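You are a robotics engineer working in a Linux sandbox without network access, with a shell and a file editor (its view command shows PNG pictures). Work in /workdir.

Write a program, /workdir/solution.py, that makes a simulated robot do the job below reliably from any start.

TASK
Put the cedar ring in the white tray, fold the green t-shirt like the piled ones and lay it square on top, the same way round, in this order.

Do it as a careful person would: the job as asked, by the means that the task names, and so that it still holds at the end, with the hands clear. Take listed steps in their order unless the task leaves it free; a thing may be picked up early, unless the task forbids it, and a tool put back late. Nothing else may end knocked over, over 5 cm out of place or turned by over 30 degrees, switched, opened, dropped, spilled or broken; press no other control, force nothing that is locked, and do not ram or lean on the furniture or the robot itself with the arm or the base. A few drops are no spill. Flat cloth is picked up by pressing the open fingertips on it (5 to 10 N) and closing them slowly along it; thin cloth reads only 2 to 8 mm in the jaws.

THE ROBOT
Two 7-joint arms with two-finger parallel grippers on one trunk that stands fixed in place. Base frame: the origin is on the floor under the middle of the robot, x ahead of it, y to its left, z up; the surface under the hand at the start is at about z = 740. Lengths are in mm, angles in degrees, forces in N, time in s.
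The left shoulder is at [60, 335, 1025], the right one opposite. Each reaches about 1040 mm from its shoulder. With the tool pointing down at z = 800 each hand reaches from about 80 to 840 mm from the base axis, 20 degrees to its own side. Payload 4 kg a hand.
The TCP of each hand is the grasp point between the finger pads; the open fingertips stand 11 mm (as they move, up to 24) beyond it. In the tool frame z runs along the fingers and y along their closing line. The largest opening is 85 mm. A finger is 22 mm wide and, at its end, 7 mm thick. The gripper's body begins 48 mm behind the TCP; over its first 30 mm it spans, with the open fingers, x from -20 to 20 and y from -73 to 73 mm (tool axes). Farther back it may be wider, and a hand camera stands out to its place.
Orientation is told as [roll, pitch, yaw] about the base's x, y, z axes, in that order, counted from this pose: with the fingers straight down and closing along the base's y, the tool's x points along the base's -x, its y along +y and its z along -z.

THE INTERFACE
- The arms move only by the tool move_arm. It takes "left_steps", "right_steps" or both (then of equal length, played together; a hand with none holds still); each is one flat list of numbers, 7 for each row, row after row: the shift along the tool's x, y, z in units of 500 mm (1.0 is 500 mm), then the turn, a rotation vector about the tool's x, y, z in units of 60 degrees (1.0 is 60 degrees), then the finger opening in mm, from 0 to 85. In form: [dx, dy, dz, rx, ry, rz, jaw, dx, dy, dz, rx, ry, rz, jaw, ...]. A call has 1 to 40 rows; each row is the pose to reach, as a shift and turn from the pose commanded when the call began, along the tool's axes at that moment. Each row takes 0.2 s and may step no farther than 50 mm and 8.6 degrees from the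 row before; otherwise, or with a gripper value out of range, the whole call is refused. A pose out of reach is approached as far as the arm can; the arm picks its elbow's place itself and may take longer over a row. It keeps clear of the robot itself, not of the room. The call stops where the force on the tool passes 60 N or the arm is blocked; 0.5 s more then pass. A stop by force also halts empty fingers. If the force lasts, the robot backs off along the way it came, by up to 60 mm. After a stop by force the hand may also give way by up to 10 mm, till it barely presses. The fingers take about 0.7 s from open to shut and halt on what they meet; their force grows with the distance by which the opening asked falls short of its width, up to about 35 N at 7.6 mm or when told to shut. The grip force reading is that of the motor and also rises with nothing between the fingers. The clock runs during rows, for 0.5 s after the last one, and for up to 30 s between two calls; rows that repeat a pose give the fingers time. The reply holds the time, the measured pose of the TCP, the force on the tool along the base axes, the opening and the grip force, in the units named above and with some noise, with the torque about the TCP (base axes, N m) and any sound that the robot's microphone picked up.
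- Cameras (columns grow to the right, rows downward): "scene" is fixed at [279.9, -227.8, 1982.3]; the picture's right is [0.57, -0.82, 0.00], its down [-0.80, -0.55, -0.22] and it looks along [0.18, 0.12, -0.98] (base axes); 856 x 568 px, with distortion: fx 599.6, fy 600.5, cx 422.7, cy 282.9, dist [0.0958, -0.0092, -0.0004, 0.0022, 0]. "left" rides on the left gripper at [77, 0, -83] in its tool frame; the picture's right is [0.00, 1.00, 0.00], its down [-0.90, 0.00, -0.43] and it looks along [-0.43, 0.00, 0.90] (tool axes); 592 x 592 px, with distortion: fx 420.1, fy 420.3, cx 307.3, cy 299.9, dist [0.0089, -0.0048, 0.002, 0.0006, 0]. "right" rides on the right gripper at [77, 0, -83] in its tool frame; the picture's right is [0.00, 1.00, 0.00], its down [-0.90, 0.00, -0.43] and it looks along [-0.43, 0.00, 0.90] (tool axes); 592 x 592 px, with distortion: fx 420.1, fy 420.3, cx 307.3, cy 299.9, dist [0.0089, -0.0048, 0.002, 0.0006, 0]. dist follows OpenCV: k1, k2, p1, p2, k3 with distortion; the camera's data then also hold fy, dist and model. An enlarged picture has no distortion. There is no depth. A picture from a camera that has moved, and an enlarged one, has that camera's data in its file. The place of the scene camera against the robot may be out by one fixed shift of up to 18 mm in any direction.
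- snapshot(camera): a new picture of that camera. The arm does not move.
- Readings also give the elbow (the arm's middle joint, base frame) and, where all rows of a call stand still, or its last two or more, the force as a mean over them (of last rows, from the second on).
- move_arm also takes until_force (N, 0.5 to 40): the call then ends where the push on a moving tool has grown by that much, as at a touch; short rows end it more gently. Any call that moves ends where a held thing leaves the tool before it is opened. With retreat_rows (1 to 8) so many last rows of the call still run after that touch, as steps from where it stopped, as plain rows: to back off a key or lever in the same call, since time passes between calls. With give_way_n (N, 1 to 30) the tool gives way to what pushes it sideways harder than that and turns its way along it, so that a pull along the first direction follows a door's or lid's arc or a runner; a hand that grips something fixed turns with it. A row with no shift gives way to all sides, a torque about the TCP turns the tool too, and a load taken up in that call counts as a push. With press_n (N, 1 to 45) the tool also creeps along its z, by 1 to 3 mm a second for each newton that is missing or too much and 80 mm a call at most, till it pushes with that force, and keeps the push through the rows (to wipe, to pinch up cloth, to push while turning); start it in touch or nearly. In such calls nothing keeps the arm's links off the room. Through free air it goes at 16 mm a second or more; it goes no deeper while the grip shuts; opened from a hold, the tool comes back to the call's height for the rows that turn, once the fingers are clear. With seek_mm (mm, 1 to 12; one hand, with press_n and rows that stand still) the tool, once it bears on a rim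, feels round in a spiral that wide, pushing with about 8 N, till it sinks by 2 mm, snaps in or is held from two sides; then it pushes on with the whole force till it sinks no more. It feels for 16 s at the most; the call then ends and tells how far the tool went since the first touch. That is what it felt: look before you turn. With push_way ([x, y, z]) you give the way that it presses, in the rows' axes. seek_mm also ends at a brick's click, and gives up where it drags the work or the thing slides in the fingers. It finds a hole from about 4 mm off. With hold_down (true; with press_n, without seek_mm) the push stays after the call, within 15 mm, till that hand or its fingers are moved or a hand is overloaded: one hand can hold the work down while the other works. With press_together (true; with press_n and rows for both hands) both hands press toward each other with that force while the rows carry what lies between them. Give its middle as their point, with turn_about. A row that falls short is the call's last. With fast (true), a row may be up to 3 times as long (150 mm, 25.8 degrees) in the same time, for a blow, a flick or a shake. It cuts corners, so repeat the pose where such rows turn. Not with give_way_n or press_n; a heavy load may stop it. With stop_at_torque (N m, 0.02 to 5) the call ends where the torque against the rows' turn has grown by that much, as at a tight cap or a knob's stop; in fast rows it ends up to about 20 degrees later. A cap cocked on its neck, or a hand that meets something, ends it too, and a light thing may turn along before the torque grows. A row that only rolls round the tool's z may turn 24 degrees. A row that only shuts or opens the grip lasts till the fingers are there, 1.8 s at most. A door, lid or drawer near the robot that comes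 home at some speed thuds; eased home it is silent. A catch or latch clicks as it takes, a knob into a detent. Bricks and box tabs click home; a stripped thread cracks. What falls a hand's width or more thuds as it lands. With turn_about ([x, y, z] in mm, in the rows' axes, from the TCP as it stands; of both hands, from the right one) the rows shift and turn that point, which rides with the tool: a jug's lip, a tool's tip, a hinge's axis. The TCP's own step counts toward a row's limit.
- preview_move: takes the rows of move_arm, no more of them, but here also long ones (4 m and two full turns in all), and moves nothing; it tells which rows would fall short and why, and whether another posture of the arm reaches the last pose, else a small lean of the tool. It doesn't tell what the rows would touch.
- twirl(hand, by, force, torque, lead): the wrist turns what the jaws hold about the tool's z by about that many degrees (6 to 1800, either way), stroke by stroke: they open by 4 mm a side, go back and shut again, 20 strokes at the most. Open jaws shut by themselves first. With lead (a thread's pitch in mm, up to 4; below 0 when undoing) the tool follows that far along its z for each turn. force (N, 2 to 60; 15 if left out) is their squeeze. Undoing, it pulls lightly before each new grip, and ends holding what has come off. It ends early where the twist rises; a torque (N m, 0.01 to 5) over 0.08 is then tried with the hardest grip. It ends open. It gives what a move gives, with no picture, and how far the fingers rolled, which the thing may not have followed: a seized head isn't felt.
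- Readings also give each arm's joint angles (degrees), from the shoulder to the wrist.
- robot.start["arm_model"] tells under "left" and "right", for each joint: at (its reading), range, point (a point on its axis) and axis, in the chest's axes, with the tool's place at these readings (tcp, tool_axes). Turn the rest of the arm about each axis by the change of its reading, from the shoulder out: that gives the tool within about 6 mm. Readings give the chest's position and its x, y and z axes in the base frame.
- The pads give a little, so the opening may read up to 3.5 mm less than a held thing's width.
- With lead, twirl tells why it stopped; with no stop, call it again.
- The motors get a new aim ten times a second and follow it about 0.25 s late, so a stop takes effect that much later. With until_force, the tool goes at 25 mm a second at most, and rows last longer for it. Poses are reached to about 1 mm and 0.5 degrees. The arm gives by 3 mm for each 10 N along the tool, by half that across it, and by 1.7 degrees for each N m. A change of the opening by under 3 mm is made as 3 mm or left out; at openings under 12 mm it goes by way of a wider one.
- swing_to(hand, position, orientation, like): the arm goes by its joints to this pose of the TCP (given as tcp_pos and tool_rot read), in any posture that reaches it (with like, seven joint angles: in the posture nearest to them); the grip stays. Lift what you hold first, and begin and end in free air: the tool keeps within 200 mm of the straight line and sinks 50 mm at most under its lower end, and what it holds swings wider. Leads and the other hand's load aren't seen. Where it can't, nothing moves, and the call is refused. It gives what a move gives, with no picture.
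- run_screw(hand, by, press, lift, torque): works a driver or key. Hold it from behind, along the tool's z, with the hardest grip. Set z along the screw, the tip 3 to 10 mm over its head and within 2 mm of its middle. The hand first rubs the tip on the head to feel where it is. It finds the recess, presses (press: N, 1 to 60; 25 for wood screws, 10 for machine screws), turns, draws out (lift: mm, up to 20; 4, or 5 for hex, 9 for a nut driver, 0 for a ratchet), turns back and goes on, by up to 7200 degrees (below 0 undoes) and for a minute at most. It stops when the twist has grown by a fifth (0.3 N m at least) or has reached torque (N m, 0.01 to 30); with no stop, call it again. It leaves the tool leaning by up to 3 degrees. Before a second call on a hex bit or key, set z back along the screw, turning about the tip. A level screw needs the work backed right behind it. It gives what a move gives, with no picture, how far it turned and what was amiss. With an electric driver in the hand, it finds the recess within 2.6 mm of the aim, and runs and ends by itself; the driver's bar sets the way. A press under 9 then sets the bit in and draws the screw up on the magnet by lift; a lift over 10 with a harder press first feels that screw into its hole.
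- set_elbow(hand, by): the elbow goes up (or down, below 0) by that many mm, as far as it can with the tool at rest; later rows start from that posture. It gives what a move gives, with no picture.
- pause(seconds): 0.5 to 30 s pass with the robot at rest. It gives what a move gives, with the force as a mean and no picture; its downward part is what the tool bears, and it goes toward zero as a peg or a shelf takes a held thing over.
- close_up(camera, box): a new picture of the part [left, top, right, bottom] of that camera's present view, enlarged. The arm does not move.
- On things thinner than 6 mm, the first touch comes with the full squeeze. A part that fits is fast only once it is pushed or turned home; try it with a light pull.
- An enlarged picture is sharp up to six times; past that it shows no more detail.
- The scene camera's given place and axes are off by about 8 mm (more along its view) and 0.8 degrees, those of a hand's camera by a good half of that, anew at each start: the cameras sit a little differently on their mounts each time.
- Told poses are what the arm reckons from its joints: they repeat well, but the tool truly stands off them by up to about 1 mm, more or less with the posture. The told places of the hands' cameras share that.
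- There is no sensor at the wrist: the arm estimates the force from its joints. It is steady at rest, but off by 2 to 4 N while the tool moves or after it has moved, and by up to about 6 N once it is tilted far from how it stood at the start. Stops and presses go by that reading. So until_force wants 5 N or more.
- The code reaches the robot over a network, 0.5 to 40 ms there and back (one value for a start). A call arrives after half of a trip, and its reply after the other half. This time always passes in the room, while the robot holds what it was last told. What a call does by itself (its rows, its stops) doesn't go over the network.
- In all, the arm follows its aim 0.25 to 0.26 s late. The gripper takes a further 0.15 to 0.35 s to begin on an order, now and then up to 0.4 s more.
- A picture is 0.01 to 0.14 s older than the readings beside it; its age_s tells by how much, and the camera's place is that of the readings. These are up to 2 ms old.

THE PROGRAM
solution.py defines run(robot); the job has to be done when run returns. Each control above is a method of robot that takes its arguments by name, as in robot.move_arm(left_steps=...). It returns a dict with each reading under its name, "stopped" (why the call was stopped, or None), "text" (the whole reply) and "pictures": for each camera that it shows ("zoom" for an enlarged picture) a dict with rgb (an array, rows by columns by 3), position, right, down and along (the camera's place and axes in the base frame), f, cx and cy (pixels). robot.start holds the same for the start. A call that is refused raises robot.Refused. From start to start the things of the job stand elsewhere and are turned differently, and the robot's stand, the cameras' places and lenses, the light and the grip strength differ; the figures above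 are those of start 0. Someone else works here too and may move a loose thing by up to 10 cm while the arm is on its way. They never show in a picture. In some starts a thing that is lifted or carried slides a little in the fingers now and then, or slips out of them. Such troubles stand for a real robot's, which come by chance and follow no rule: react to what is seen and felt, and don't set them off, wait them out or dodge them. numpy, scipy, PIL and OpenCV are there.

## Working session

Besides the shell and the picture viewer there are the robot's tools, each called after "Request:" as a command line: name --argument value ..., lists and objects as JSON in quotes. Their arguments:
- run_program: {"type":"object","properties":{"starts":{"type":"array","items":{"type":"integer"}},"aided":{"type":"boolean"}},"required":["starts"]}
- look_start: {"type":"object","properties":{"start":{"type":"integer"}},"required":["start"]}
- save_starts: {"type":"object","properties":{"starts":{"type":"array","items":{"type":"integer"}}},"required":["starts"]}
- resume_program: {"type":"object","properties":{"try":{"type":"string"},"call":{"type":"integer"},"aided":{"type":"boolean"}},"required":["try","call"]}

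Start 0 reads:
t: 0.0
left_tcp_pos: [523.0, 147.5, 1031.4]
left_tool_rot: [0.0, 0.0, 0.0]
left_force: [0.0, 0.0, 0.0]
left_wrist_torque: [0.0, 0.0, 0.0]
left_opening: 85.2
left_grasp_force: 0.0
left_joint angles: [1.8, 30.6, -34.0, 73.4, 16.7, 80.9, 145.3]
left_elbow: [270.9, 329.9, 1389.0]
right_tcp_pos: [397.2, -231.8, 1097.6]
right_tool_rot: [0.1, 0.0, 0.3]
right_force: [0.0, 0.0, 0.0]
right_wrist_torque: [0.0, 0.0, 0.0]
right_opening: 85.2
right_grasp_force: 0.0
right_joint angles: [-41.8, 18.1, -77.0, 89.9, 17.6, 86.0, 144.5]
right_elbow: [145.9, -420.9, 1427.0]
chest position: [0.1, -0.1, 1024.8]
chest axes: [[1.0, -0.0002, 0.0], [0.0002, 1.0, 0.0], [0.0, 0.0, 1.0]]
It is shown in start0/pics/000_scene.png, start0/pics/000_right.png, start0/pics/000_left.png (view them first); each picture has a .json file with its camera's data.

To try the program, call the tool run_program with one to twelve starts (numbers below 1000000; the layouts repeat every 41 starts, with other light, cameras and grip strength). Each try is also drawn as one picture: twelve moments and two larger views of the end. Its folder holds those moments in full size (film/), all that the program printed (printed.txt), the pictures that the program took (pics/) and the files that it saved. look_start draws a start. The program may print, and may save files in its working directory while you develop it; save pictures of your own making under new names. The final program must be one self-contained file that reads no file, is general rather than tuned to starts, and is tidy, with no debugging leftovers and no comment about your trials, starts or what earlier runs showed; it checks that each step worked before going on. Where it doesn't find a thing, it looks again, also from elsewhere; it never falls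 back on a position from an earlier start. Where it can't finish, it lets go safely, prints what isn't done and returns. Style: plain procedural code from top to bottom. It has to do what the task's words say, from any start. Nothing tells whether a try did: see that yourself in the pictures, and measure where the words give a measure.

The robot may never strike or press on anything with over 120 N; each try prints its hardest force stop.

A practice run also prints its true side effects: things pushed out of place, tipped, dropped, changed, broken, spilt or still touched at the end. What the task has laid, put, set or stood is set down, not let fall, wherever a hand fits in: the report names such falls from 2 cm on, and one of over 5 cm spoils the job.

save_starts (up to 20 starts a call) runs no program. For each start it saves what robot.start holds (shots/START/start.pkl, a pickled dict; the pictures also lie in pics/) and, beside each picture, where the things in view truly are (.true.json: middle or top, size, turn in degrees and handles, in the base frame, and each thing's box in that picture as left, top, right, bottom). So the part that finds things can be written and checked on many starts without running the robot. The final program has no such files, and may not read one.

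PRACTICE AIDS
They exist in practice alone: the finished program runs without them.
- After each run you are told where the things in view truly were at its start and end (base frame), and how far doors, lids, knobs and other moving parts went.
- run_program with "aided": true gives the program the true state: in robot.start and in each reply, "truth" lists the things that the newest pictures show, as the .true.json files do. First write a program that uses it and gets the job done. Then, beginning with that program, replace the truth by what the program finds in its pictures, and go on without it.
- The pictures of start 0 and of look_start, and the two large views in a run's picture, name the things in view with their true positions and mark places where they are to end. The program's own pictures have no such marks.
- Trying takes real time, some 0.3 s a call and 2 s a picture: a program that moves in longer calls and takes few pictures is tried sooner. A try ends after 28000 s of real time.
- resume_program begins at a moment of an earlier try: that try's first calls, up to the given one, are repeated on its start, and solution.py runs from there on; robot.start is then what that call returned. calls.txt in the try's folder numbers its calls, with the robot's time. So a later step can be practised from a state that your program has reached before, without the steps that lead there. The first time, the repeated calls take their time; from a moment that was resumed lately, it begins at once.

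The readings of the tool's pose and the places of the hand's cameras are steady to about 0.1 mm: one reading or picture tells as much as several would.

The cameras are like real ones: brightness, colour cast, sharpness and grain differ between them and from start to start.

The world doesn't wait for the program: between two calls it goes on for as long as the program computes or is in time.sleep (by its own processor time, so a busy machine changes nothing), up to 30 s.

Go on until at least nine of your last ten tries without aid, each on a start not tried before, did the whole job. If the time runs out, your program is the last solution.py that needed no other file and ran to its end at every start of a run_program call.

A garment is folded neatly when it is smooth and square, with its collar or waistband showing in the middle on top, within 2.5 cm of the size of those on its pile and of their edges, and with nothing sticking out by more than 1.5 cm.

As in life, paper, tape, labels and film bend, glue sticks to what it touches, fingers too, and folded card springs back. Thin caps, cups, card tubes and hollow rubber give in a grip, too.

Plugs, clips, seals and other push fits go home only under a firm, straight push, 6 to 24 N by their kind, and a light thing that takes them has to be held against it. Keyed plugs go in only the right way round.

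```bash
cd /workdir; ls -laR . | head -50; cat start0/pics/*.json; nproc; free -g; python3 -c "import cv2, numpy, scipy; print(cv2.__version__, numpy.__version__, scipy.__version__)"
```

```text
.:
total 16
drwxr-xr-x  4 agent agent 4096 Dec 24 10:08 .
drwxr-xr-x 22 root  root  4096 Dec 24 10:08 ..
drwxr-xr-x  2 agent agent 4096 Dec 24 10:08 pics
drwxr-xr-x  3 agent agent 4096 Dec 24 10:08 start0

./pics:
total 8
drwxr-xr-x 2 agent agent 4096 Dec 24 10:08 .
drwxr-xr-x 4 agent agent 4096 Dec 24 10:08 ..

./start0:
total 12
drwxr-xr-x 3 agent agent 4096 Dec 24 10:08 .
drwxr-xr-x 4 agent agent 4096 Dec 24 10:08 ..
drwxr-xr-x 2 agent agent 4096 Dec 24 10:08 pics

./start0/pics:
total 1504
drwxr-xr-x 2 agent agent   4096 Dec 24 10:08 .
drwxr-xr-x 3 agent agent   4096 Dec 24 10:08 ..
-rw-r--r-- 1 agent agent    266 Jan  1  1970 000_left.json
-rw-r--r-- 1 agent agent 431677 Jan  1  1970 000_left.png
-rw-r--r-- 1 agent agent    271 Jan  1  1970 000_right.json
-rw-r--r-- 1 agent agent 430836 Jan  1  1970 000_right.png
-rw-r--r-- 1 agent agent    276 Jan  1  1970 000_scene.json
-rw-r--r-- 1 agent agent 651013 Jan  1  1970 000_scene.png
{"position": [445.7, 147.5, 1114.2], "right": [0.0005, 1.0, 0.0007], "down": [0.9028, -0.0007, 0.43], "along": [0.43, 0.0005, -0.9028], "f": 420.1, "cx": 307.3, "cy": 299.9, "fy": 420.3, "dist": [0.0089, -0.0048, 0.002, 0.0006, 0], "model": "radial", "age_s": 0.033}{"position": [320.1, -232.6, 1181.1], "right": [-0.0046, 1.0, 0.0031], "down": [0.9027, 0.0029, 0.4304], "along": [0.4303, 0.0048, -0.9027], "f": 420.1, "cx": 307.3, "cy": 299.9, "fy": 420.3, "dist": [0.0089, -0.0048, 0.002, 0.0006, 0], "model": "radial", "age_s": 0.037}{"position": [279.9, -227.8, 1982.3], "right": [0.5686, -0.8226, 0.0], "down": [-0.8025, -0.5547, -0.2196], "along": [0.1807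, 0.1249, -0.9756], "f": 599.6, "cx": 422.7, "cy": 282.9, "fy": 600.5, "dist": [0.0958, -0.0092, -0.0004, 0.0022, 0], "model": "radial", "age_s": 0.065}2
               total        used        free      shared  buff/cache   available
Mem:               3           0           3           0           0           3
Swap:              0           0           0
4.12.0 2.3.5 1.16.1
```

View /workdir/start0/pics/000_scene.png

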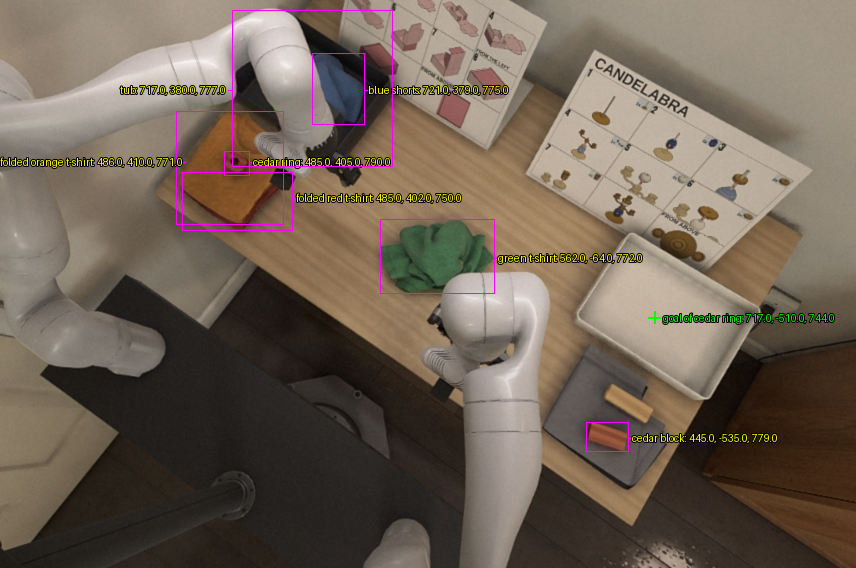

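View /workdir/start0/pics/000_right.png

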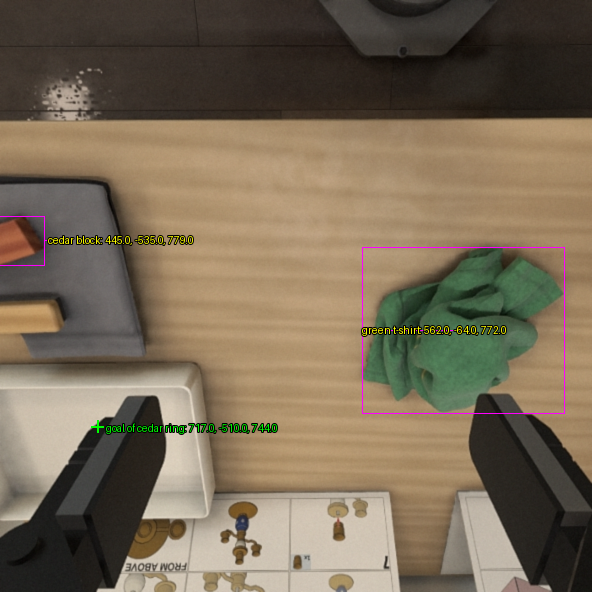

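View /workdir/start0/pics/000_left.png

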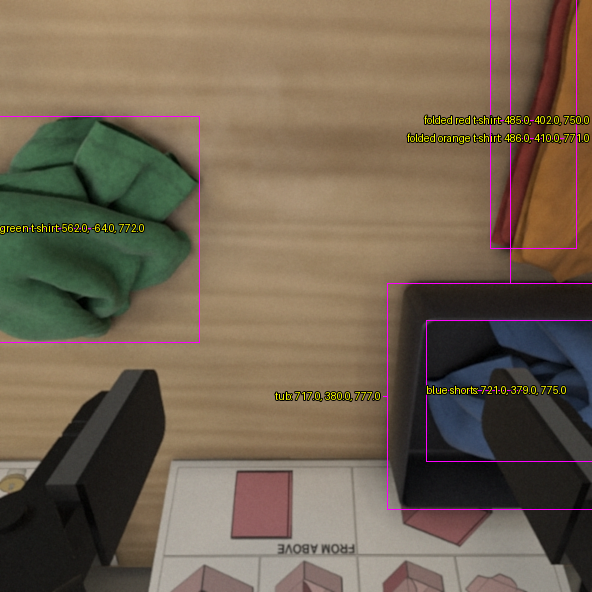

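Request:
save_starts --starts '[0,1,2,3,4,5,6,7,8,9,10,11,12,13,14,15,16,17,18,19]'

```text
shots/0: start.pkl, pics/000_scene.true.json, pics/000_right.true.json, pics/000_left.true.json
shots/1: start.pkl, pics/000_scene.true.json, pics/000_right.true.json, pics/000_left.true.json
shots/2: start.pkl, pics/000_scene.true.json, pics/000_right.true.json, pics/000_left.true.json
shots/3: start.pkl, pics/000_scene.true.json, pics/000_right.true.json, pics/000_left.true.json
shots/4: start.pkl, pics/000_scene.true.json, pics/000_right.true.json, pics/000_left.true.json
shots/5: start.pkl, pics/000_scene.true.json, pics/000_right.true.json, pics/000_left.true.json
shots/6: start.pkl, pics/000_scene.true.json, pics/000_right.true.json, pics/000_left.true.json
shots/7: start.pkl, pics/000_scene.true.json, pics/000_right.true.json, pics/000_left.true.json
shots/8: start.pkl, pics/000_scene.true.json, pics/000_right.true.json, pics/000_left.true.json
shots/9: start.pkl, pics/000_scene.true.json, pics/000_right.true.json, pics/000_left.true.json
shots/10: start.pkl, pics/000_scene.true.json, pics/000_right.true.json, pics/000_left.true.json
shots/11: start.pkl, pics/000_scene.true.json, pics/000_right.true.json, pics/000_left.true.json
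shots/12: start.pkl, pics/000_scene.true.json, pics/000_right.true.json, pics/000_left.true.json
shots/13: start.pkl, pics/000_scene.true.json, pics/000_right.true.json, pics/000_left.true.json
shots/14: start.pkl, pics/000_scene.true.json, pics/000_right.true.json, pics/000_left.true.json
shots/15: start.pkl, pics/000_scene.true.json, pics/000_right.true.json, pics/000_left.true.json
shots/16: start.pkl, pics/000_scene.true.json, pics/000_right.true.json, pics/000_left.true.json
shots/17: start.pkl, pics/000_scene.true.json, pics/000_right.true.json, pics/000_left.true.json
shots/18: start.pkl, pics/000_scene.true.json, pics/000_right.true.json, pics/000_left.true.json
shots/19: start.pkl, pics/000_scene.true.json, pics/000_right.true.json, pics/000_left.true.json
```

Request:
look_start --start 1

```text
t: 0.0
left_tcp_pos: [413.0, 202.7, 1109.1]
left_tool_rot: [0.0, -0.1, 0.0]
left_force: [0.0, 0.0, 0.0]
left_wrist_torque: [0.0, 0.0, 0.0]
left_opening: 85.2
left_grasp_force: 0.0
left_joint angles: [-33.4, 26.6, -83.1, 84.2, 26.4, 92.1, 132.2]
left_elbow: [205.9, 439.9, 1403.9]
right_tcp_pos: [434.7, -149.3, 1086.2]
right_tool_rot: [0.0, 0.0, 0.0]
right_force: [0.0, 0.0, 0.0]
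right_wrist_torque: [0.0, 0.0, 0.0]
right_opening: 85.2
right_grasp_force: 0.0
right_joint angles: [-4.9, 19.2, -43.6, 81.3, 13.2, 84.7, 141.7]
right_elbow: [193.2, -348.8, 1424.0]
chest position: [-0.0, -0.0, 1024.9]
chest axes: [[1.0, -0.0002, 0.0], [0.0002, 1.0, 0.0], [0.0, 0.0, 1.0]]
pictures: runs/002_start1/pics/000_scene.png, runs/002_start1/pics/000_right.png, runs/002_start1/pics/000_left.png
```

Request:
save_starts --starts '[20,21,22,23,24,25,26,27,28,29,30,31,32,33,34,35,36,37,38,39]'

```text
shots/20: start.pkl, pics/000_scene.true.json, pics/000_right.true.json, pics/000_left.true.json
shots/21: start.pkl, pics/000_scene.true.json, pics/000_right.true.json, pics/000_left.true.json
shots/22: start.pkl, pics/000_scene.true.json, pics/000_right.true.json, pics/000_left.true.json
shots/23: start.pkl, pics/000_scene.true.json, pics/000_right.true.json, pics/000_left.true.json
shots/24: start.pkl, pics/000_scene.true.json, pics/000_right.true.json, pics/000_left.true.json
shots/25: start.pkl, pics/000_scene.true.json, pics/000_right.true.json, pics/000_left.true.json
shots/26: start.pkl, pics/000_scene.true.json, pics/000_right.true.json, pics/000_left.true.json
shots/27: start.pkl, pics/000_scene.true.json, pics/000_right.true.json, pics/000_left.true.json
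shots/28: start.pkl, pics/000_scene.true.json, pics/000_right.true.json, pics/000_left.true.json
shots/29: start.pkl, pics/000_scene.true.json, pics/000_right.true.json, pics/000_left.true.json
shots/30: start.pkl, pics/000_scene.true.json, pics/000_right.true.json, pics/000_left.true.json
shots/31: start.pkl, pics/000_scene.true.json, pics/000_right.true.json, pics/000_left.true.json
shots/32: start.pkl, pics/000_scene.true.json, pics/000_right.true.json, pics/000_left.true.json
shots/33: start.pkl, pics/000_scene.true.json, pics/000_right.true.json, pics/000_left.true.json
shots/34: start.pkl, pics/000_scene.true.json, pics/000_right.true.json, pics/000_left.true.json
shots/35: start.pkl, pics/000_scene.true.json, pics/000_right.true.json, pics/000_left.true.json
shots/36: start.pkl, pics/000_scene.true.json, pics/000_right.true.json, pics/000_left.true.json
shots/37: start.pkl, pics/000_scene.true.json, pics/000_right.true.json, pics/000_left.true.json
shots/38: start.pkl, pics/000_scene.true.json, pics/000_right.true.json, pics/000_left.true.json
shots/39: start.pkl, pics/000_scene.true.json, pics/000_right.true.json, pics/000_left.true.json
```

```bash
cd /workdir; cat shots/0/pics/000_scene.true.json; echo; cat shots/1/pics/000_scene.true.json; echo; python3 -c "
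import pickle
s=pickle.load(open('shots/0/start.pkl','rb'))
for k,v in s.items():
    if k!='pictures': print(k, v)
print({k:(v if k!='rgb' else v.shape) for k,v in s['pictures']['scene'].items()})
"; pip list 2>/dev/null; which gcc g++ cc clang
```

```text
{"time_s": 0.0, "things": [{"name": "cedar ring", "centre": [485.0, 405.0, 790.0], "size": [48.0, 48.0, 16.0], "yaw": -81.0, "tilt": 0, "foot_top_z": [782.0, 798.0], "box": [224, 151, 249, 175]}, {"name": "tee tray", "top": [717.0, -510.0, 744.0], "size": [284.0, 212.0], "yaw": -90.0}, {"name": "green t-shirt", "centre": [562.0, -64.0, 772.0], "corners": [[663.0, -116.0, 744.0], [514.0, 53.0, 748.0], [464.0, -20.0, 742.0], [633.0, -164.0, 744.0]], "top_z": 851.0, "own_corners": [[641.0, -60.0, 741.0], [569.0, -69.0, 741.0], [513.0, 34.0, 741.0], [617.0, -141.0, 741.0]], "lies_open": 0.2, "neck": [478.0, -42.0, 745.0], "box": [380, 219, 494, 293]}, {"name": "folded orange t-shirt", "centre": [486.0, 410.0, 771.0], "size": [189.0, 229.0, 21.0], "yaw": -89.0, "tilt": 0, "foot_top_z": [761.0, 782.0], "box": [176, 111, 283, 224]}, {"name": "folded red t-shirt", "centre": [485.0, 402.0, 750.0], "size": [189.0, 229.0, 21.0], "yaw": -91.0, "tilt": 0, "foot_top_z": [738.0, 762.0], "box": [182, 172, 292, 230]}, {"name": "blue shorts", "centre": [721.0, 379.0, 775.0], "corners": [[818.0, 403.0, 752.0], [698.0, 493.0, 755.0], [616.0, 336.0, 756.0], [717.0, 268.0, 746.0]], "top_z": 850.0, "own_corners": [[672.0, 396.0, 745.0], [714.0, 280.0, 745.0], [755.0, 328.0, 745.0], [752.0, 373.0, 745.0]], "lies_open": 0.26, "neck": [815.0, 409.0, 749.0], "box": [312, 53, 364, 124]}, {"name": "tub", "centre": [717.0, 380.0, 777.0], "size": [290.0, 218.0, 75.0], "yaw": -90.0, "tilt": 0, "foot_top_z": [740.0, 815.0], "box": [232, 10, 392, 166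]}, {"name": "cedar block", "centre": [445.0, -535.0, 779.0], "size": [70.0, 35.0, 18.0], "yaw": -73.0, "tilt": 0, "foot_top_z": [770.0, 788.0], "box": [586, 422, 628, 451]}]}
{"time_s": 0.0, "things": [{"name": "cedar ring", "centre": [482.0, 435.0, 790.0], "size": [48.0, 48.0, 16.0], "yaw": -81.0, "tilt": 0, "foot_top_z": [782.0, 798.0], "box": [258, 105, 284, 131]}, {"name": "tee tray", "top": [717.0, -460.0, 744.0], "size": [284.0, 212.0], "yaw": -90.0}, {"name": "green t-shirt", "centre": [568.0, 4.0, 772.0], "corners": [[666.0, -40.0, 742.0], [497.0, 104.0, 744.0], [467.0, 55.0, 744.0], [616.0, -113.0, 748.0]], "top_z": 851.0, "own_corners": [[489.0, -1.0, 741.0], [561.0, 8.0, 741.0], [617.0, -94.0, 741.0], [513.0, 81.0, 741.0]], "lies_open": 0.2, "neck": [652.0, -18.0, 745.0], "box": [382, 214, 495, 299]}, {"name": "folded orange t-shirt", "centre": [483.0, 440.0, 771.0], "size": [189.0, 229.0, 21.0], "yaw": -89.0, "tilt": 0, "foot_top_z": [761.0, 782.0], "box": [240, 59, 334, 152]}, {"name": "folded red t-shirt", "centre": [482.0, 432.0, 750.0], "size": [189.0, 229.0, 21.0], "yaw": -92.0, "tilt": 0, "foot_top_z": [738.0, 762.0], "box": [286, 75, 336, 167]}]}
stopped None
text t: 0.0
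left_tcp_pos: [523.0, 147.5, 1031.4]
left_tool_rot: [0.0, 0.0, 0.0]
left_force: [0.0, 0.0, 0.0]
left_wrist_torque: [0.0, 0.0, 0.0]
left_opening: 85.2
left_grasp_force: 0.0
left_joint angles: [1.8, 30.6, -34.0, 73.4, 16.7, 80.9, 145.3]
left_elbow: [270.9, 329.9, 1389.0]
right_tcp_pos: [397.2, -231.8, 1097.6]
right_tool_rot: [0.1, 0.0, 0.3]
right_force: [0.0, 0.0, 0.0]
right_wrist_torque: [0.0, 0.0, 0.0]
right_opening: 85.2
right_grasp_force: 0.0
right_joint angles: [-41.8, 18.1, -77.0, 89.9, 17.6, 86.0, 144.5]
right_elbow: [145.9, -420.9, 1427.0]
chest position: [0.1, -0.1, 1024.8]
chest axes: [[1.0, -0.0002, 0.0], [0.0002, 1.0, 0.0], [0.0, 0.0, 1.0]]
t 0.0
left_tcp_pos [523.0, 147.5, 1031.4]
left_tool_rot [0.0, 0.0, 0.0]
left_force [0.0, 0.0, 0.0]
left_wrist_torque [0.0, 0.0, 0.0]
left_opening 85.2
left_grasp_force 0.0
left_joint angles [1.8, 30.6, -34.0, 73.4, 16.7, 80.9, 145.3]
left_elbow [270.9, 329.9, 1389.0]
right_tcp_pos [397.2, -231.8, 1097.6]
right_tool_rot [0.1, 0.0, 0.3]
right_force [0.0, 0.0, 0.0]
right_wrist_torque [0.0, 0.0, 0.0]
right_opening 85.2
right_grasp_force 0.0
right_joint angles [-41.8, 18.1, -77.0, 89.9, 17.6, 86.0, 144.5]
right_elbow [145.9, -420.9, 1427.0]
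chest position [0.1, -0.1, 1024.8]
chest axes [[1.0, -0.0002, 0.0], [0.0002, 1.0, 0.0], [0.0, 0.0, 1.0]]
arm_model {'left': {'at': [1.8, 30.59, -34.01, 73.39, 16.73, 80.88, 145.33], 'range': [[-175.0, 175.0], [-126.0, 126.0], [-175.0, 175.0], [2.0, 145.0], [-175.0, 175.0], [-117.0, 117.0], [-175.0, 175.0]], 'point': [[60.0, 330.0, -128.4], [60.2, 335.4, 0.0], [167.4, 338.4, 181.1], [271.1, 329.8, 364.0], [437.1, 207.5, 332.9], [523.1, 147.9, 316.1], [523.0, 147.6, 148.7]], 'axis': [[0.0, 0.0, -1.0], [0.0315, 0.9995, 0.0], [0.5086, -0.016, 0.8609], [0.5073, 0.8134, -0.2846], [0.812, -0.5618, -0.1582], [0.5689, 0.8224, -0.0004], [0.0, -0.0005, -1.0]], 'slides': [False, False, False, False, False, False, False], 'tcp': [523.0, 147.6, 6.6], 'tool_axes': [[-1.0, 0.0002, 0.0], [0.0002, 1.0, -0.0005], [0.0, -0.0005, -1.0]]}, 'right': {'at': [-41.76, 18.11, -76.97, 89.87, 17.59, 86.03, 144.49], 'range': [[-175.0, 175.0], [-126.0, 126.0], [-175.0, 175.0], [2.0, 145.0], [-175.0, 175.0], [-117.0, 117.0], [-175.0, 175.0]], 'point': [[60.0, -330.0, -128.4], [56.4, -334.0, 0.0], [100.9, -382.3, 200.0], [146.3, -420.9, 401.9], [311.5, -294.3, 389.6], [397.1, -232.3, 382.4], [397.1, -231.9, 215.0]], 'axis': [[0.0, 0.0, 1.0], [0.6661, 0.7459, 0.0], [-0.2318, 0.207, -0.9505], [-0.5405, 0.785, 0.3028], [-0.8093, -0.5834, 0.0679], [-0.5847, 0.8113, 0.0014], [-0.0003, -0.0019, 1.0]], 'slides': [False, False, False, False, False, False, False], 'tcp': [397.1, -231.6, 72.9], 'tool_axes': [[-1.0, -0.0048, -0.0003], [-0.0048, 1.0, 0.0019], [0.0003, 0.0019, -1.0]]}}
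{'position': array([ 279.9, -227.8, 1982.3]), 'right': array([ 0.5686, -0.8226,  0.    ]), 'down': array([-0.8025, -0.5547, -0.2196]), 'along': array([ 0.1807,  0.1249, -0.9756]), 'f': 599.6, 'cx': 422.7, 'cy': 282.9, 'fy': 600.5, 'dist': array([ 0.0958, -0.0092, -0.0004,  0.0022,  0.    ]), 'model': 'radial', 'age_s': 0.065, 'rgb': (568, 856, 3)}which: no gcc in (/usr/local/sbin:/usr/local/bin:/usr/sbin:/usr/bin:/sbin:/bin)
which: no g++ in (/usr/local/sbin:/usr/local/bin:/usr/sbin:/usr/bin:/sbin:/bin)
which: no cc in (/usr/local/sbin:/usr/local/bin:/usr/sbin:/usr/bin:/sbin:/bin)
which: no clang in (/usr/local/sbin:/usr/local/bin:/usr/sbin:/usr/bin:/sbin:/bin)
```

View /workdir/runs/002_start1/pics/000_scene.png

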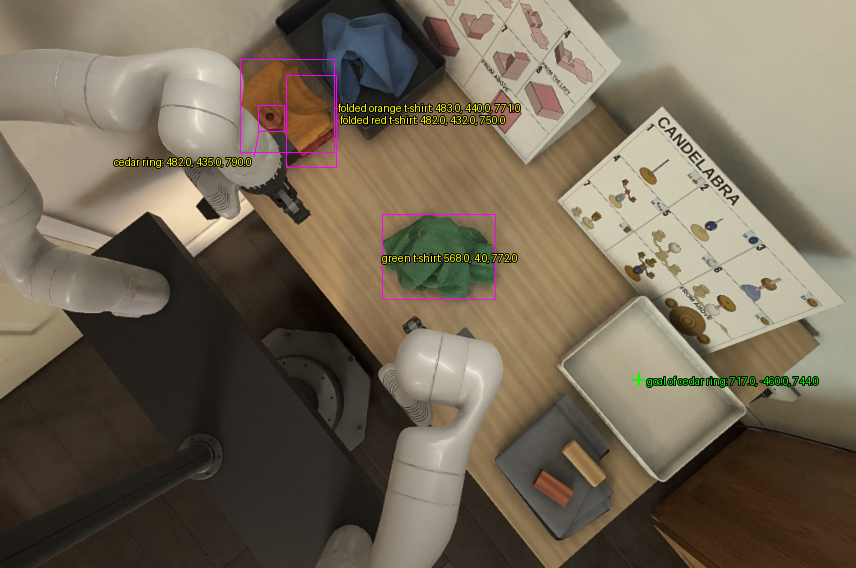

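```bash
cd /workdir; mkdir -p dev; cat > dev/ov.py <<'E'
import json,glob,cv2,numpy as np,pickle
for s in range(40):
    t={}
    for c in ['scene','left','right']:
        for x in json.load(open(f'shots/{s}/pics/000_{c}.true.json'))['things']: t[x['name']]=x
    o=f'{s:2d} '
    for k,x in t.items():
        p=x.get('centre',x.get('top'))
        o+=f"|{k[:13]} {[int(v) for v in p]} {x.get('yaw','')} "
    print(o)
ims=[cv2.resize(cv2.imread(f'shots/{s}/pics/000_scene.png'),(428,284),interpolation=cv2.INTER_AREA) for s in range(40)]
for k in range(2):
    cv2.imwrite(f'dev/m{k}.png',np.vstack([np.hstack(ims[k*20+r*4:k*20+r*4+4]) for r in range(5)]))
E
python3 dev/ov.py
```

```text
 0 |cedar ring [485, 405, 790] -81.0 |tee tray [717, -510, 744] -90.0 |green t-shirt [562, -64, 772]  |folded orange [486, 410, 771] -89.0 |folded red t- [485, 402, 750] -91.0 |blue shorts [721, 379, 775]  |tub [717, 380, 777] -90.0 |cedar block [445, -535, 779] -73.0 
 1 |cedar ring [482, 435, 790] -81.0 |tee tray [717, -460, 744] -90.0 |green t-shirt [568, 4, 772]  |folded orange [483, 440, 771] -89.0 |folded red t- [482, 432, 750] -92.0 
 2 |cedar ring [435, 455, 790] -81.0 |tee tray [667, -460, 744] -90.0 |green t-shirt [518, 4, 772]  |folded orange [436, 460, 771] -89.0 |folded red t- [435, 452, 750] -91.0 
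 3 |cedar ring [385, 555, 790] -81.0 |tee tray [617, -360, 744] -90.0 |green t-shirt [468, 104, 772]  |blue shorts [621, 530, 775]  |folded orange [386, 560, 771] -89.0 |tub [617, 530, 777] -90.0 |folded red t- [385, 552, 750] -91.0 |box leaflet [829, 345, 873] -90.0 
 4 |cedar ring [385, 605, 790] -81.0 |tee tray [617, -310, 744] -90.0 |green t-shirt [468, 154, 772]  |folded orange [386, 610, 771] -89.0 |blue shorts [621, 580, 775]  |folded red t- [385, 602, 750] -91.0 |tub [617, 580, 777] -90.0 |box leaflet [829, 395, 873] -90.0 |brush [420, -335, 784] -88.0 |cedar block [345, -335, 779] -73.0 
 5 |cedar ring [485, 555, 790] -81.0 |tee tray [717, -360, 744] -90.0 |green t-shirt [568, 104, 772]  |folded orange [486, 560, 771] -89.0 |folded red t- [485, 552, 750] -91.0 |blue shorts [721, 529, 775]  
 6 |cedar ring [435, 405, 790] -81.0 |tee tray [667, -510, 744] -90.0 |green t-shirt [518, -46, 772]  |folded orange [436, 410, 771] -89.0 |folded red t- [435, 402, 750] -91.0 |cedar block [395, -535, 779] -73.0 |blue shorts [671, 379, 775]  |brush [470, -535, 784] -88.0 
 7 |cedar ring [435, 605, 790] -81.0 |tee tray [667, -310, 744] -90.0 |green t-shirt [512, 136, 772]  
 8 |cedar ring [535, 605, 790] -81.0 |tee tray [767, -310, 744] -90.0 |green t-shirt [612, 136, 772]  |folded orange [536, 610, 771] -89.0 |folded red t- [535, 602, 750] -91.0 |cedar block [495, -335, 779] -73.0 |brush [570, -335, 784] -88.0 |folded grey s [536, -332, 763] -89.0 |folded black  [523, -342, 747] -91.0 
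 9 |cedar ring [535, 505, 790] -81.0 |tee tray [767, -410, 744] -90.0 |green t-shirt [612, 36, 772]  |brush [570, -435, 784] -88.0 |cedar block [495, -435, 779] -73.0 |folded grey s [536, -432, 763] -89.0 |folded black  [523, -442, 747] -91.0 
10 |cedar ring [535, 555, 790] -81.0 |tee tray [767, -360, 744] -90.0 |green t-shirt [612, 86, 772]  |folded orange [536, 560, 771] -89.0 |folded red t- [535, 552, 750] -91.0 |cedar block [495, -385, 779] -73.0 
11 |cedar ring [435, 505, 790] -81.0 |tee tray [667, -410, 744] -90.0 |green t-shirt [518, 54, 772]  |brush [470, -435, 784] -88.0 |cedar block [395, -435, 779] -73.0 |folded grey s [436, -432, 763] -89.0 |folded black  [423, -442, 747] -91.0 
12 |cedar ring [485, 505, 790] -81.0 |tee tray [717, -410, 744] -90.0 |green t-shirt [568, 54, 772]  |cedar block [445, -435, 779] -73.0 |brush [520, -435, 784] -88.0 |folded grey s [486, -432, 763] -89.0 |folded black  [473, -442, 747] -91.0 |folded orange [486, 510, 771] -89.0 
13 |cedar ring [485, 455, 790] -81.0 |tee tray [717, -460, 744] -90.0 |green t-shirt [568, 4, 772]  |folded orange [486, 460, 771] -89.0 |folded red t- [485, 452, 750] -91.0 |blue shorts [721, 430, 775]  |tub [717, 430, 777] -90.0 
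14 |cedar ring [535, 455, 790] -81.0 |tee tray [767, -460, 744] -90.0 |green t-shirt [612, -14, 772]  |folded orange [536, 460, 771] -89.0 |cedar block [495, -485, 779] -73.0 |folded red t- [535, 452, 750] -91.0 |folded grey s [536, -482, 763] -89.0 
15 |cedar ring [435, 455, 790] -81.0 |tee tray [667, -460, 744] -90.0 |green t-shirt [518, 4, 772]  |brush [470, -485, 784] -88.0 |folded grey s [436, -482, 763] -89.0 
16 |cedar ring [385, 555, 790] -81.0 |tee tray [617, -360, 744] -90.0 |green t-shirt [462, 86, 772]  |blue shorts [621, 530, 775]  |tub [617, 530, 777] -90.0 |folded orange [386, 560, 771] -89.0 |folded red t- [385, 552, 750] -91.0 |box leaflet [829, 345, 873] -90.0 
17 |cedar ring [385, 605, 790] -81.0 |tee tray [617, -310, 744] -90.0 |green t-shirt [462, 136, 772]  |folded orange [386, 610, 771] -89.0 |folded red t- [385, 602, 750] -91.0 |blue shorts [621, 580, 775]  |tub [617, 580, 777] -90.0 |box leaflet [829, 395, 873] -90.0 
18 |cedar ring [485, 555, 790] -81.0 |tee tray [717, -360, 744] -90.0 |green t-shirt [562, 86, 772]  |cedar block [445, -385, 779] -73.0 |folded orange [486, 560, 771] -89.0 |brush [520, -385, 784] -88.0 |folded grey s [486, -382, 763] -89.0 |folded red t- [485, 552, 750] -91.0 |folded black  [473, -392, 747] -91.0 
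19 |cedar ring [435, 405, 790] -81.0 |tee tray [667, -510, 744] -90.0 |green t-shirt [512, -64, 772]  |folded orange [436, 410, 771] -89.0 |folded red t- [435, 402, 750] -91.0 
20 |cedar ring [435, 605, 790] -81.0 |tee tray [667, -310, 744] -90.0 |green t-shirt [512, 136, 772]  |folded orange [436, 610, 771] -89.0 |folded red t- [435, 602, 750] -91.0 |blue shorts [671, 579, 775]  |tub [667, 580, 777] -90.0 |cedar block [395, -335, 779] -73.0 |brush [470, -335, 784] -88.0 |folded grey s [436, -332, 763] -89.0 
21 |cedar ring [535, 605, 790] -81.0 |tee tray [767, -310, 744] -90.0 |green t-shirt [612, 136, 772]  |brush [570, -335, 784] -88.0 |cedar block [495, -335, 779] -73.0 |folded grey s [536, -332, 763] -89.0 |folded black  [523, -342, 747] -91.0 |white tray [767, -310, 765] -90.0 
22 |cedar ring [535, 505, 790] -81.0 |tee tray [767, -410, 744] -90.0 |green t-shirt [612, 36, 772]  |cedar block [495, -435, 779] -73.0 |folded grey s [536, -432, 763] -89.0 |brush [570, -435, 784] -88.0 |folded black  [523, -442, 747] -91.0 
23 |cedar ring [535, 555, 790] -81.0 |tee tray [767, -360, 744] -90.0 |green t-shirt [618, 104, 772]  |folded orange [536, 560, 771] -89.0 |cedar block [495, -385, 779] -73.0 |folded red t- [535, 552, 750] -91.0 |folded grey s [536, -382, 763] -89.0 |brush [570, -385, 784] -88.0 |folded black  [523, -392, 747] -91.0 
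24 |cedar ring [435, 505, 790] -81.0 |tee tray [667, -410, 744] -90.0 |green t-shirt [518, 54, 772]  |folded orange [436, 510, 771] -89.0 |brush [470, -435, 784] -88.0 |folded red t- [435, 502, 750] -91.0 |cedar block [395, -435, 779] -73.0 |folded grey s [436, -432, 763] -89.0 |blue shorts [671, 480, 775]  |tub [667, 480, 777] -90.0 |folded black  [423, -442, 747] -91.0 
25 |cedar ring [485, 505, 790] -81.0 |tee tray [717, -410, 744] -90.0 |green t-shirt [562, 36, 772]  |brush [520, -435, 784] -88.0 |cedar block [445, -435, 779] -73.0 |folded grey s [486, -432, 763] -89.0 |folded orange [486, 510, 771] -89.0 |folded black  [473, -442, 747] -91.0 |folded red t- [485, 502, 750] -91.0 |white tray [717, -410, 765] -90.0 |blue shorts [721, 479, 775]  |tub [717, 480, 777] -90.0 
26 |cedar ring [485, 455, 790] -81.0 |tee tray [717, -460, 744] -90.0 |green t-shirt [562, -14, 772]  |folded orange [486, 460, 771] -89.0 |folded red t- [485, 452, 750] -91.0 |blue shorts [721, 429, 775]  |tub [717, 430, 777] -90.0 |cedar block [445, -485, 779] -73.0 |brush [520, -485, 784] -88.0 |folded grey s [486, -482, 763] -89.0 
27 |cedar ring [535, 455, 790] -81.0 |tee tray [767, -460, 744] -90.0 |green t-shirt [612, -14, 772]  
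28 |cedar ring [535, 505, 790] -81.0 |tee tray [767, -410, 744] -90.0 |green t-shirt [618, 54, 772]  |cedar block [495, -435, 779] -73.0 |folded grey s [536, -432, 763] -89.0 |brush [570, -435, 784] -88.0 |folded black  [523, -442, 747] -91.0 
29 |cedar ring [535, 555, 790] -81.0 |tee tray [767, -360, 744] -90.0 |green t-shirt [612, 86, 772]  |cedar block [495, -385, 779] -73.0 |brush [570, -385, 784] -88.0 |folded grey s [536, -382, 763] -89.0 |folded black  [523, -392, 747] -91.0 
30 |cedar ring [435, 505, 790] -81.0 |tee tray [667, -410, 744] -90.0 |green t-shirt [512, 36, 772]  |brush [470, -435, 784] -88.0 |cedar block [395, -435, 779] -73.0 |folded grey s [436, -432, 763] -89.0 |folded black  [423, -442, 747] -91.0 
31 |cedar ring [485, 505, 790] -81.0 |tee tray [717, -410, 744] -90.0 |green t-shirt [562, 36, 772]  |cedar block [445, -435, 779] -73.0 |brush [520, -435, 784] -88.0 |folded grey s [486, -432, 763] -89.0 
32 |cedar ring [485, 455, 790] -81.0 |tee tray [717, -460, 744] -90.0 |green t-shirt [568, 4, 772]  |folded orange [486, 460, 771] -89.0 |folded red t- [485, 452, 750] -91.0 |blue shorts [721, 429, 775]  |tub [717, 430, 777] -90.0 |cedar block [445, -485, 779] -73.0 |brush [520, -485, 784] -88.0 |folded grey s [486, -482, 763] -89.0 
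33 |cedar ring [535, 455, 790] -81.0 |tee tray [767, -460, 744] -90.0 |green t-shirt [618, 4, 772]  |cedar block [495, -485, 779] -73.0 |brush [570, -485, 784] -88.0 |folded grey s [536, -482, 763] -89.0 |folded black  [523, -492, 747] -91.0 
34 |cedar ring [535, 555, 790] -81.0 |tee tray [767, -360, 744] -90.0 |green t-shirt [618, 104, 772]  |folded orange [536, 560, 771] -89.0 |folded red t- [535, 552, 750] -91.0 |cedar block [495, -385, 779] -73.0 |folded grey s [536, -382, 763] -89.0 |brush [570, -385, 784] -88.0 |blue shorts [771, 529, 775]  |folded black  [523, -392, 747] -91.0 |tub [767, 530, 777] -90.0 
35 |cedar ring [435, 505, 790] -81.0 |tee tray [667, -410, 744] -90.0 |green t-shirt [518, 54, 772]  |brush [470, -435, 784] -88.0 |cedar block [395, -435, 779] -73.0 |folded grey s [436, -432, 763] -89.0 |folded black  [423, -442, 747] -91.0 |folded orange [436, 510, 771] -89.0 
36 |cedar ring [485, 505, 790] -81.0 |tee tray [717, -410, 744] -90.0 |green t-shirt [568, 54, 772]  |folded orange [486, 510, 771] -89.0 |folded red t- [485, 502, 750] -91.0 |blue shorts [721, 479, 775]  |tub [717, 480, 777] -90.0 |cedar block [445, -435, 779] -73.0 |box leaflet [929, 295, 873] -90.0 |brush [520, -435, 784] -88.0 |folded grey s [486, -432, 763] -89.0 
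37 |cedar ring [485, 455, 790] -81.0 |tee tray [717, -460, 744] -90.0 |green t-shirt [568, 4, 772]  |brush [520, -485, 784] -88.0 |cedar block [445, -485, 779] -73.0 |folded grey s [486, -482, 763] -89.0 |folded black  [473, -492, 747] -91.0 |white tray [717, -460, 765] -90.0 |folded orange [486, 460, 771] -89.0 |folded red t- [485, 452, 750] -91.0 
38 |cedar ring [535, 455, 790] -81.0 |tee tray [767, -460, 744] -90.0 |green t-shirt [618, 4, 772]  |folded orange [536, 460, 771] -89.0 |folded red t- [535, 452, 750] -91.0 
39 |cedar ring [485, 455, 790] -81.0 |tee tray [717, -460, 744] -90.0 |green t-shirt [562, -14, 772]  |folded orange [486, 460, 771] -89.0 |folded red t- [485, 452, 750] -91.0 
```

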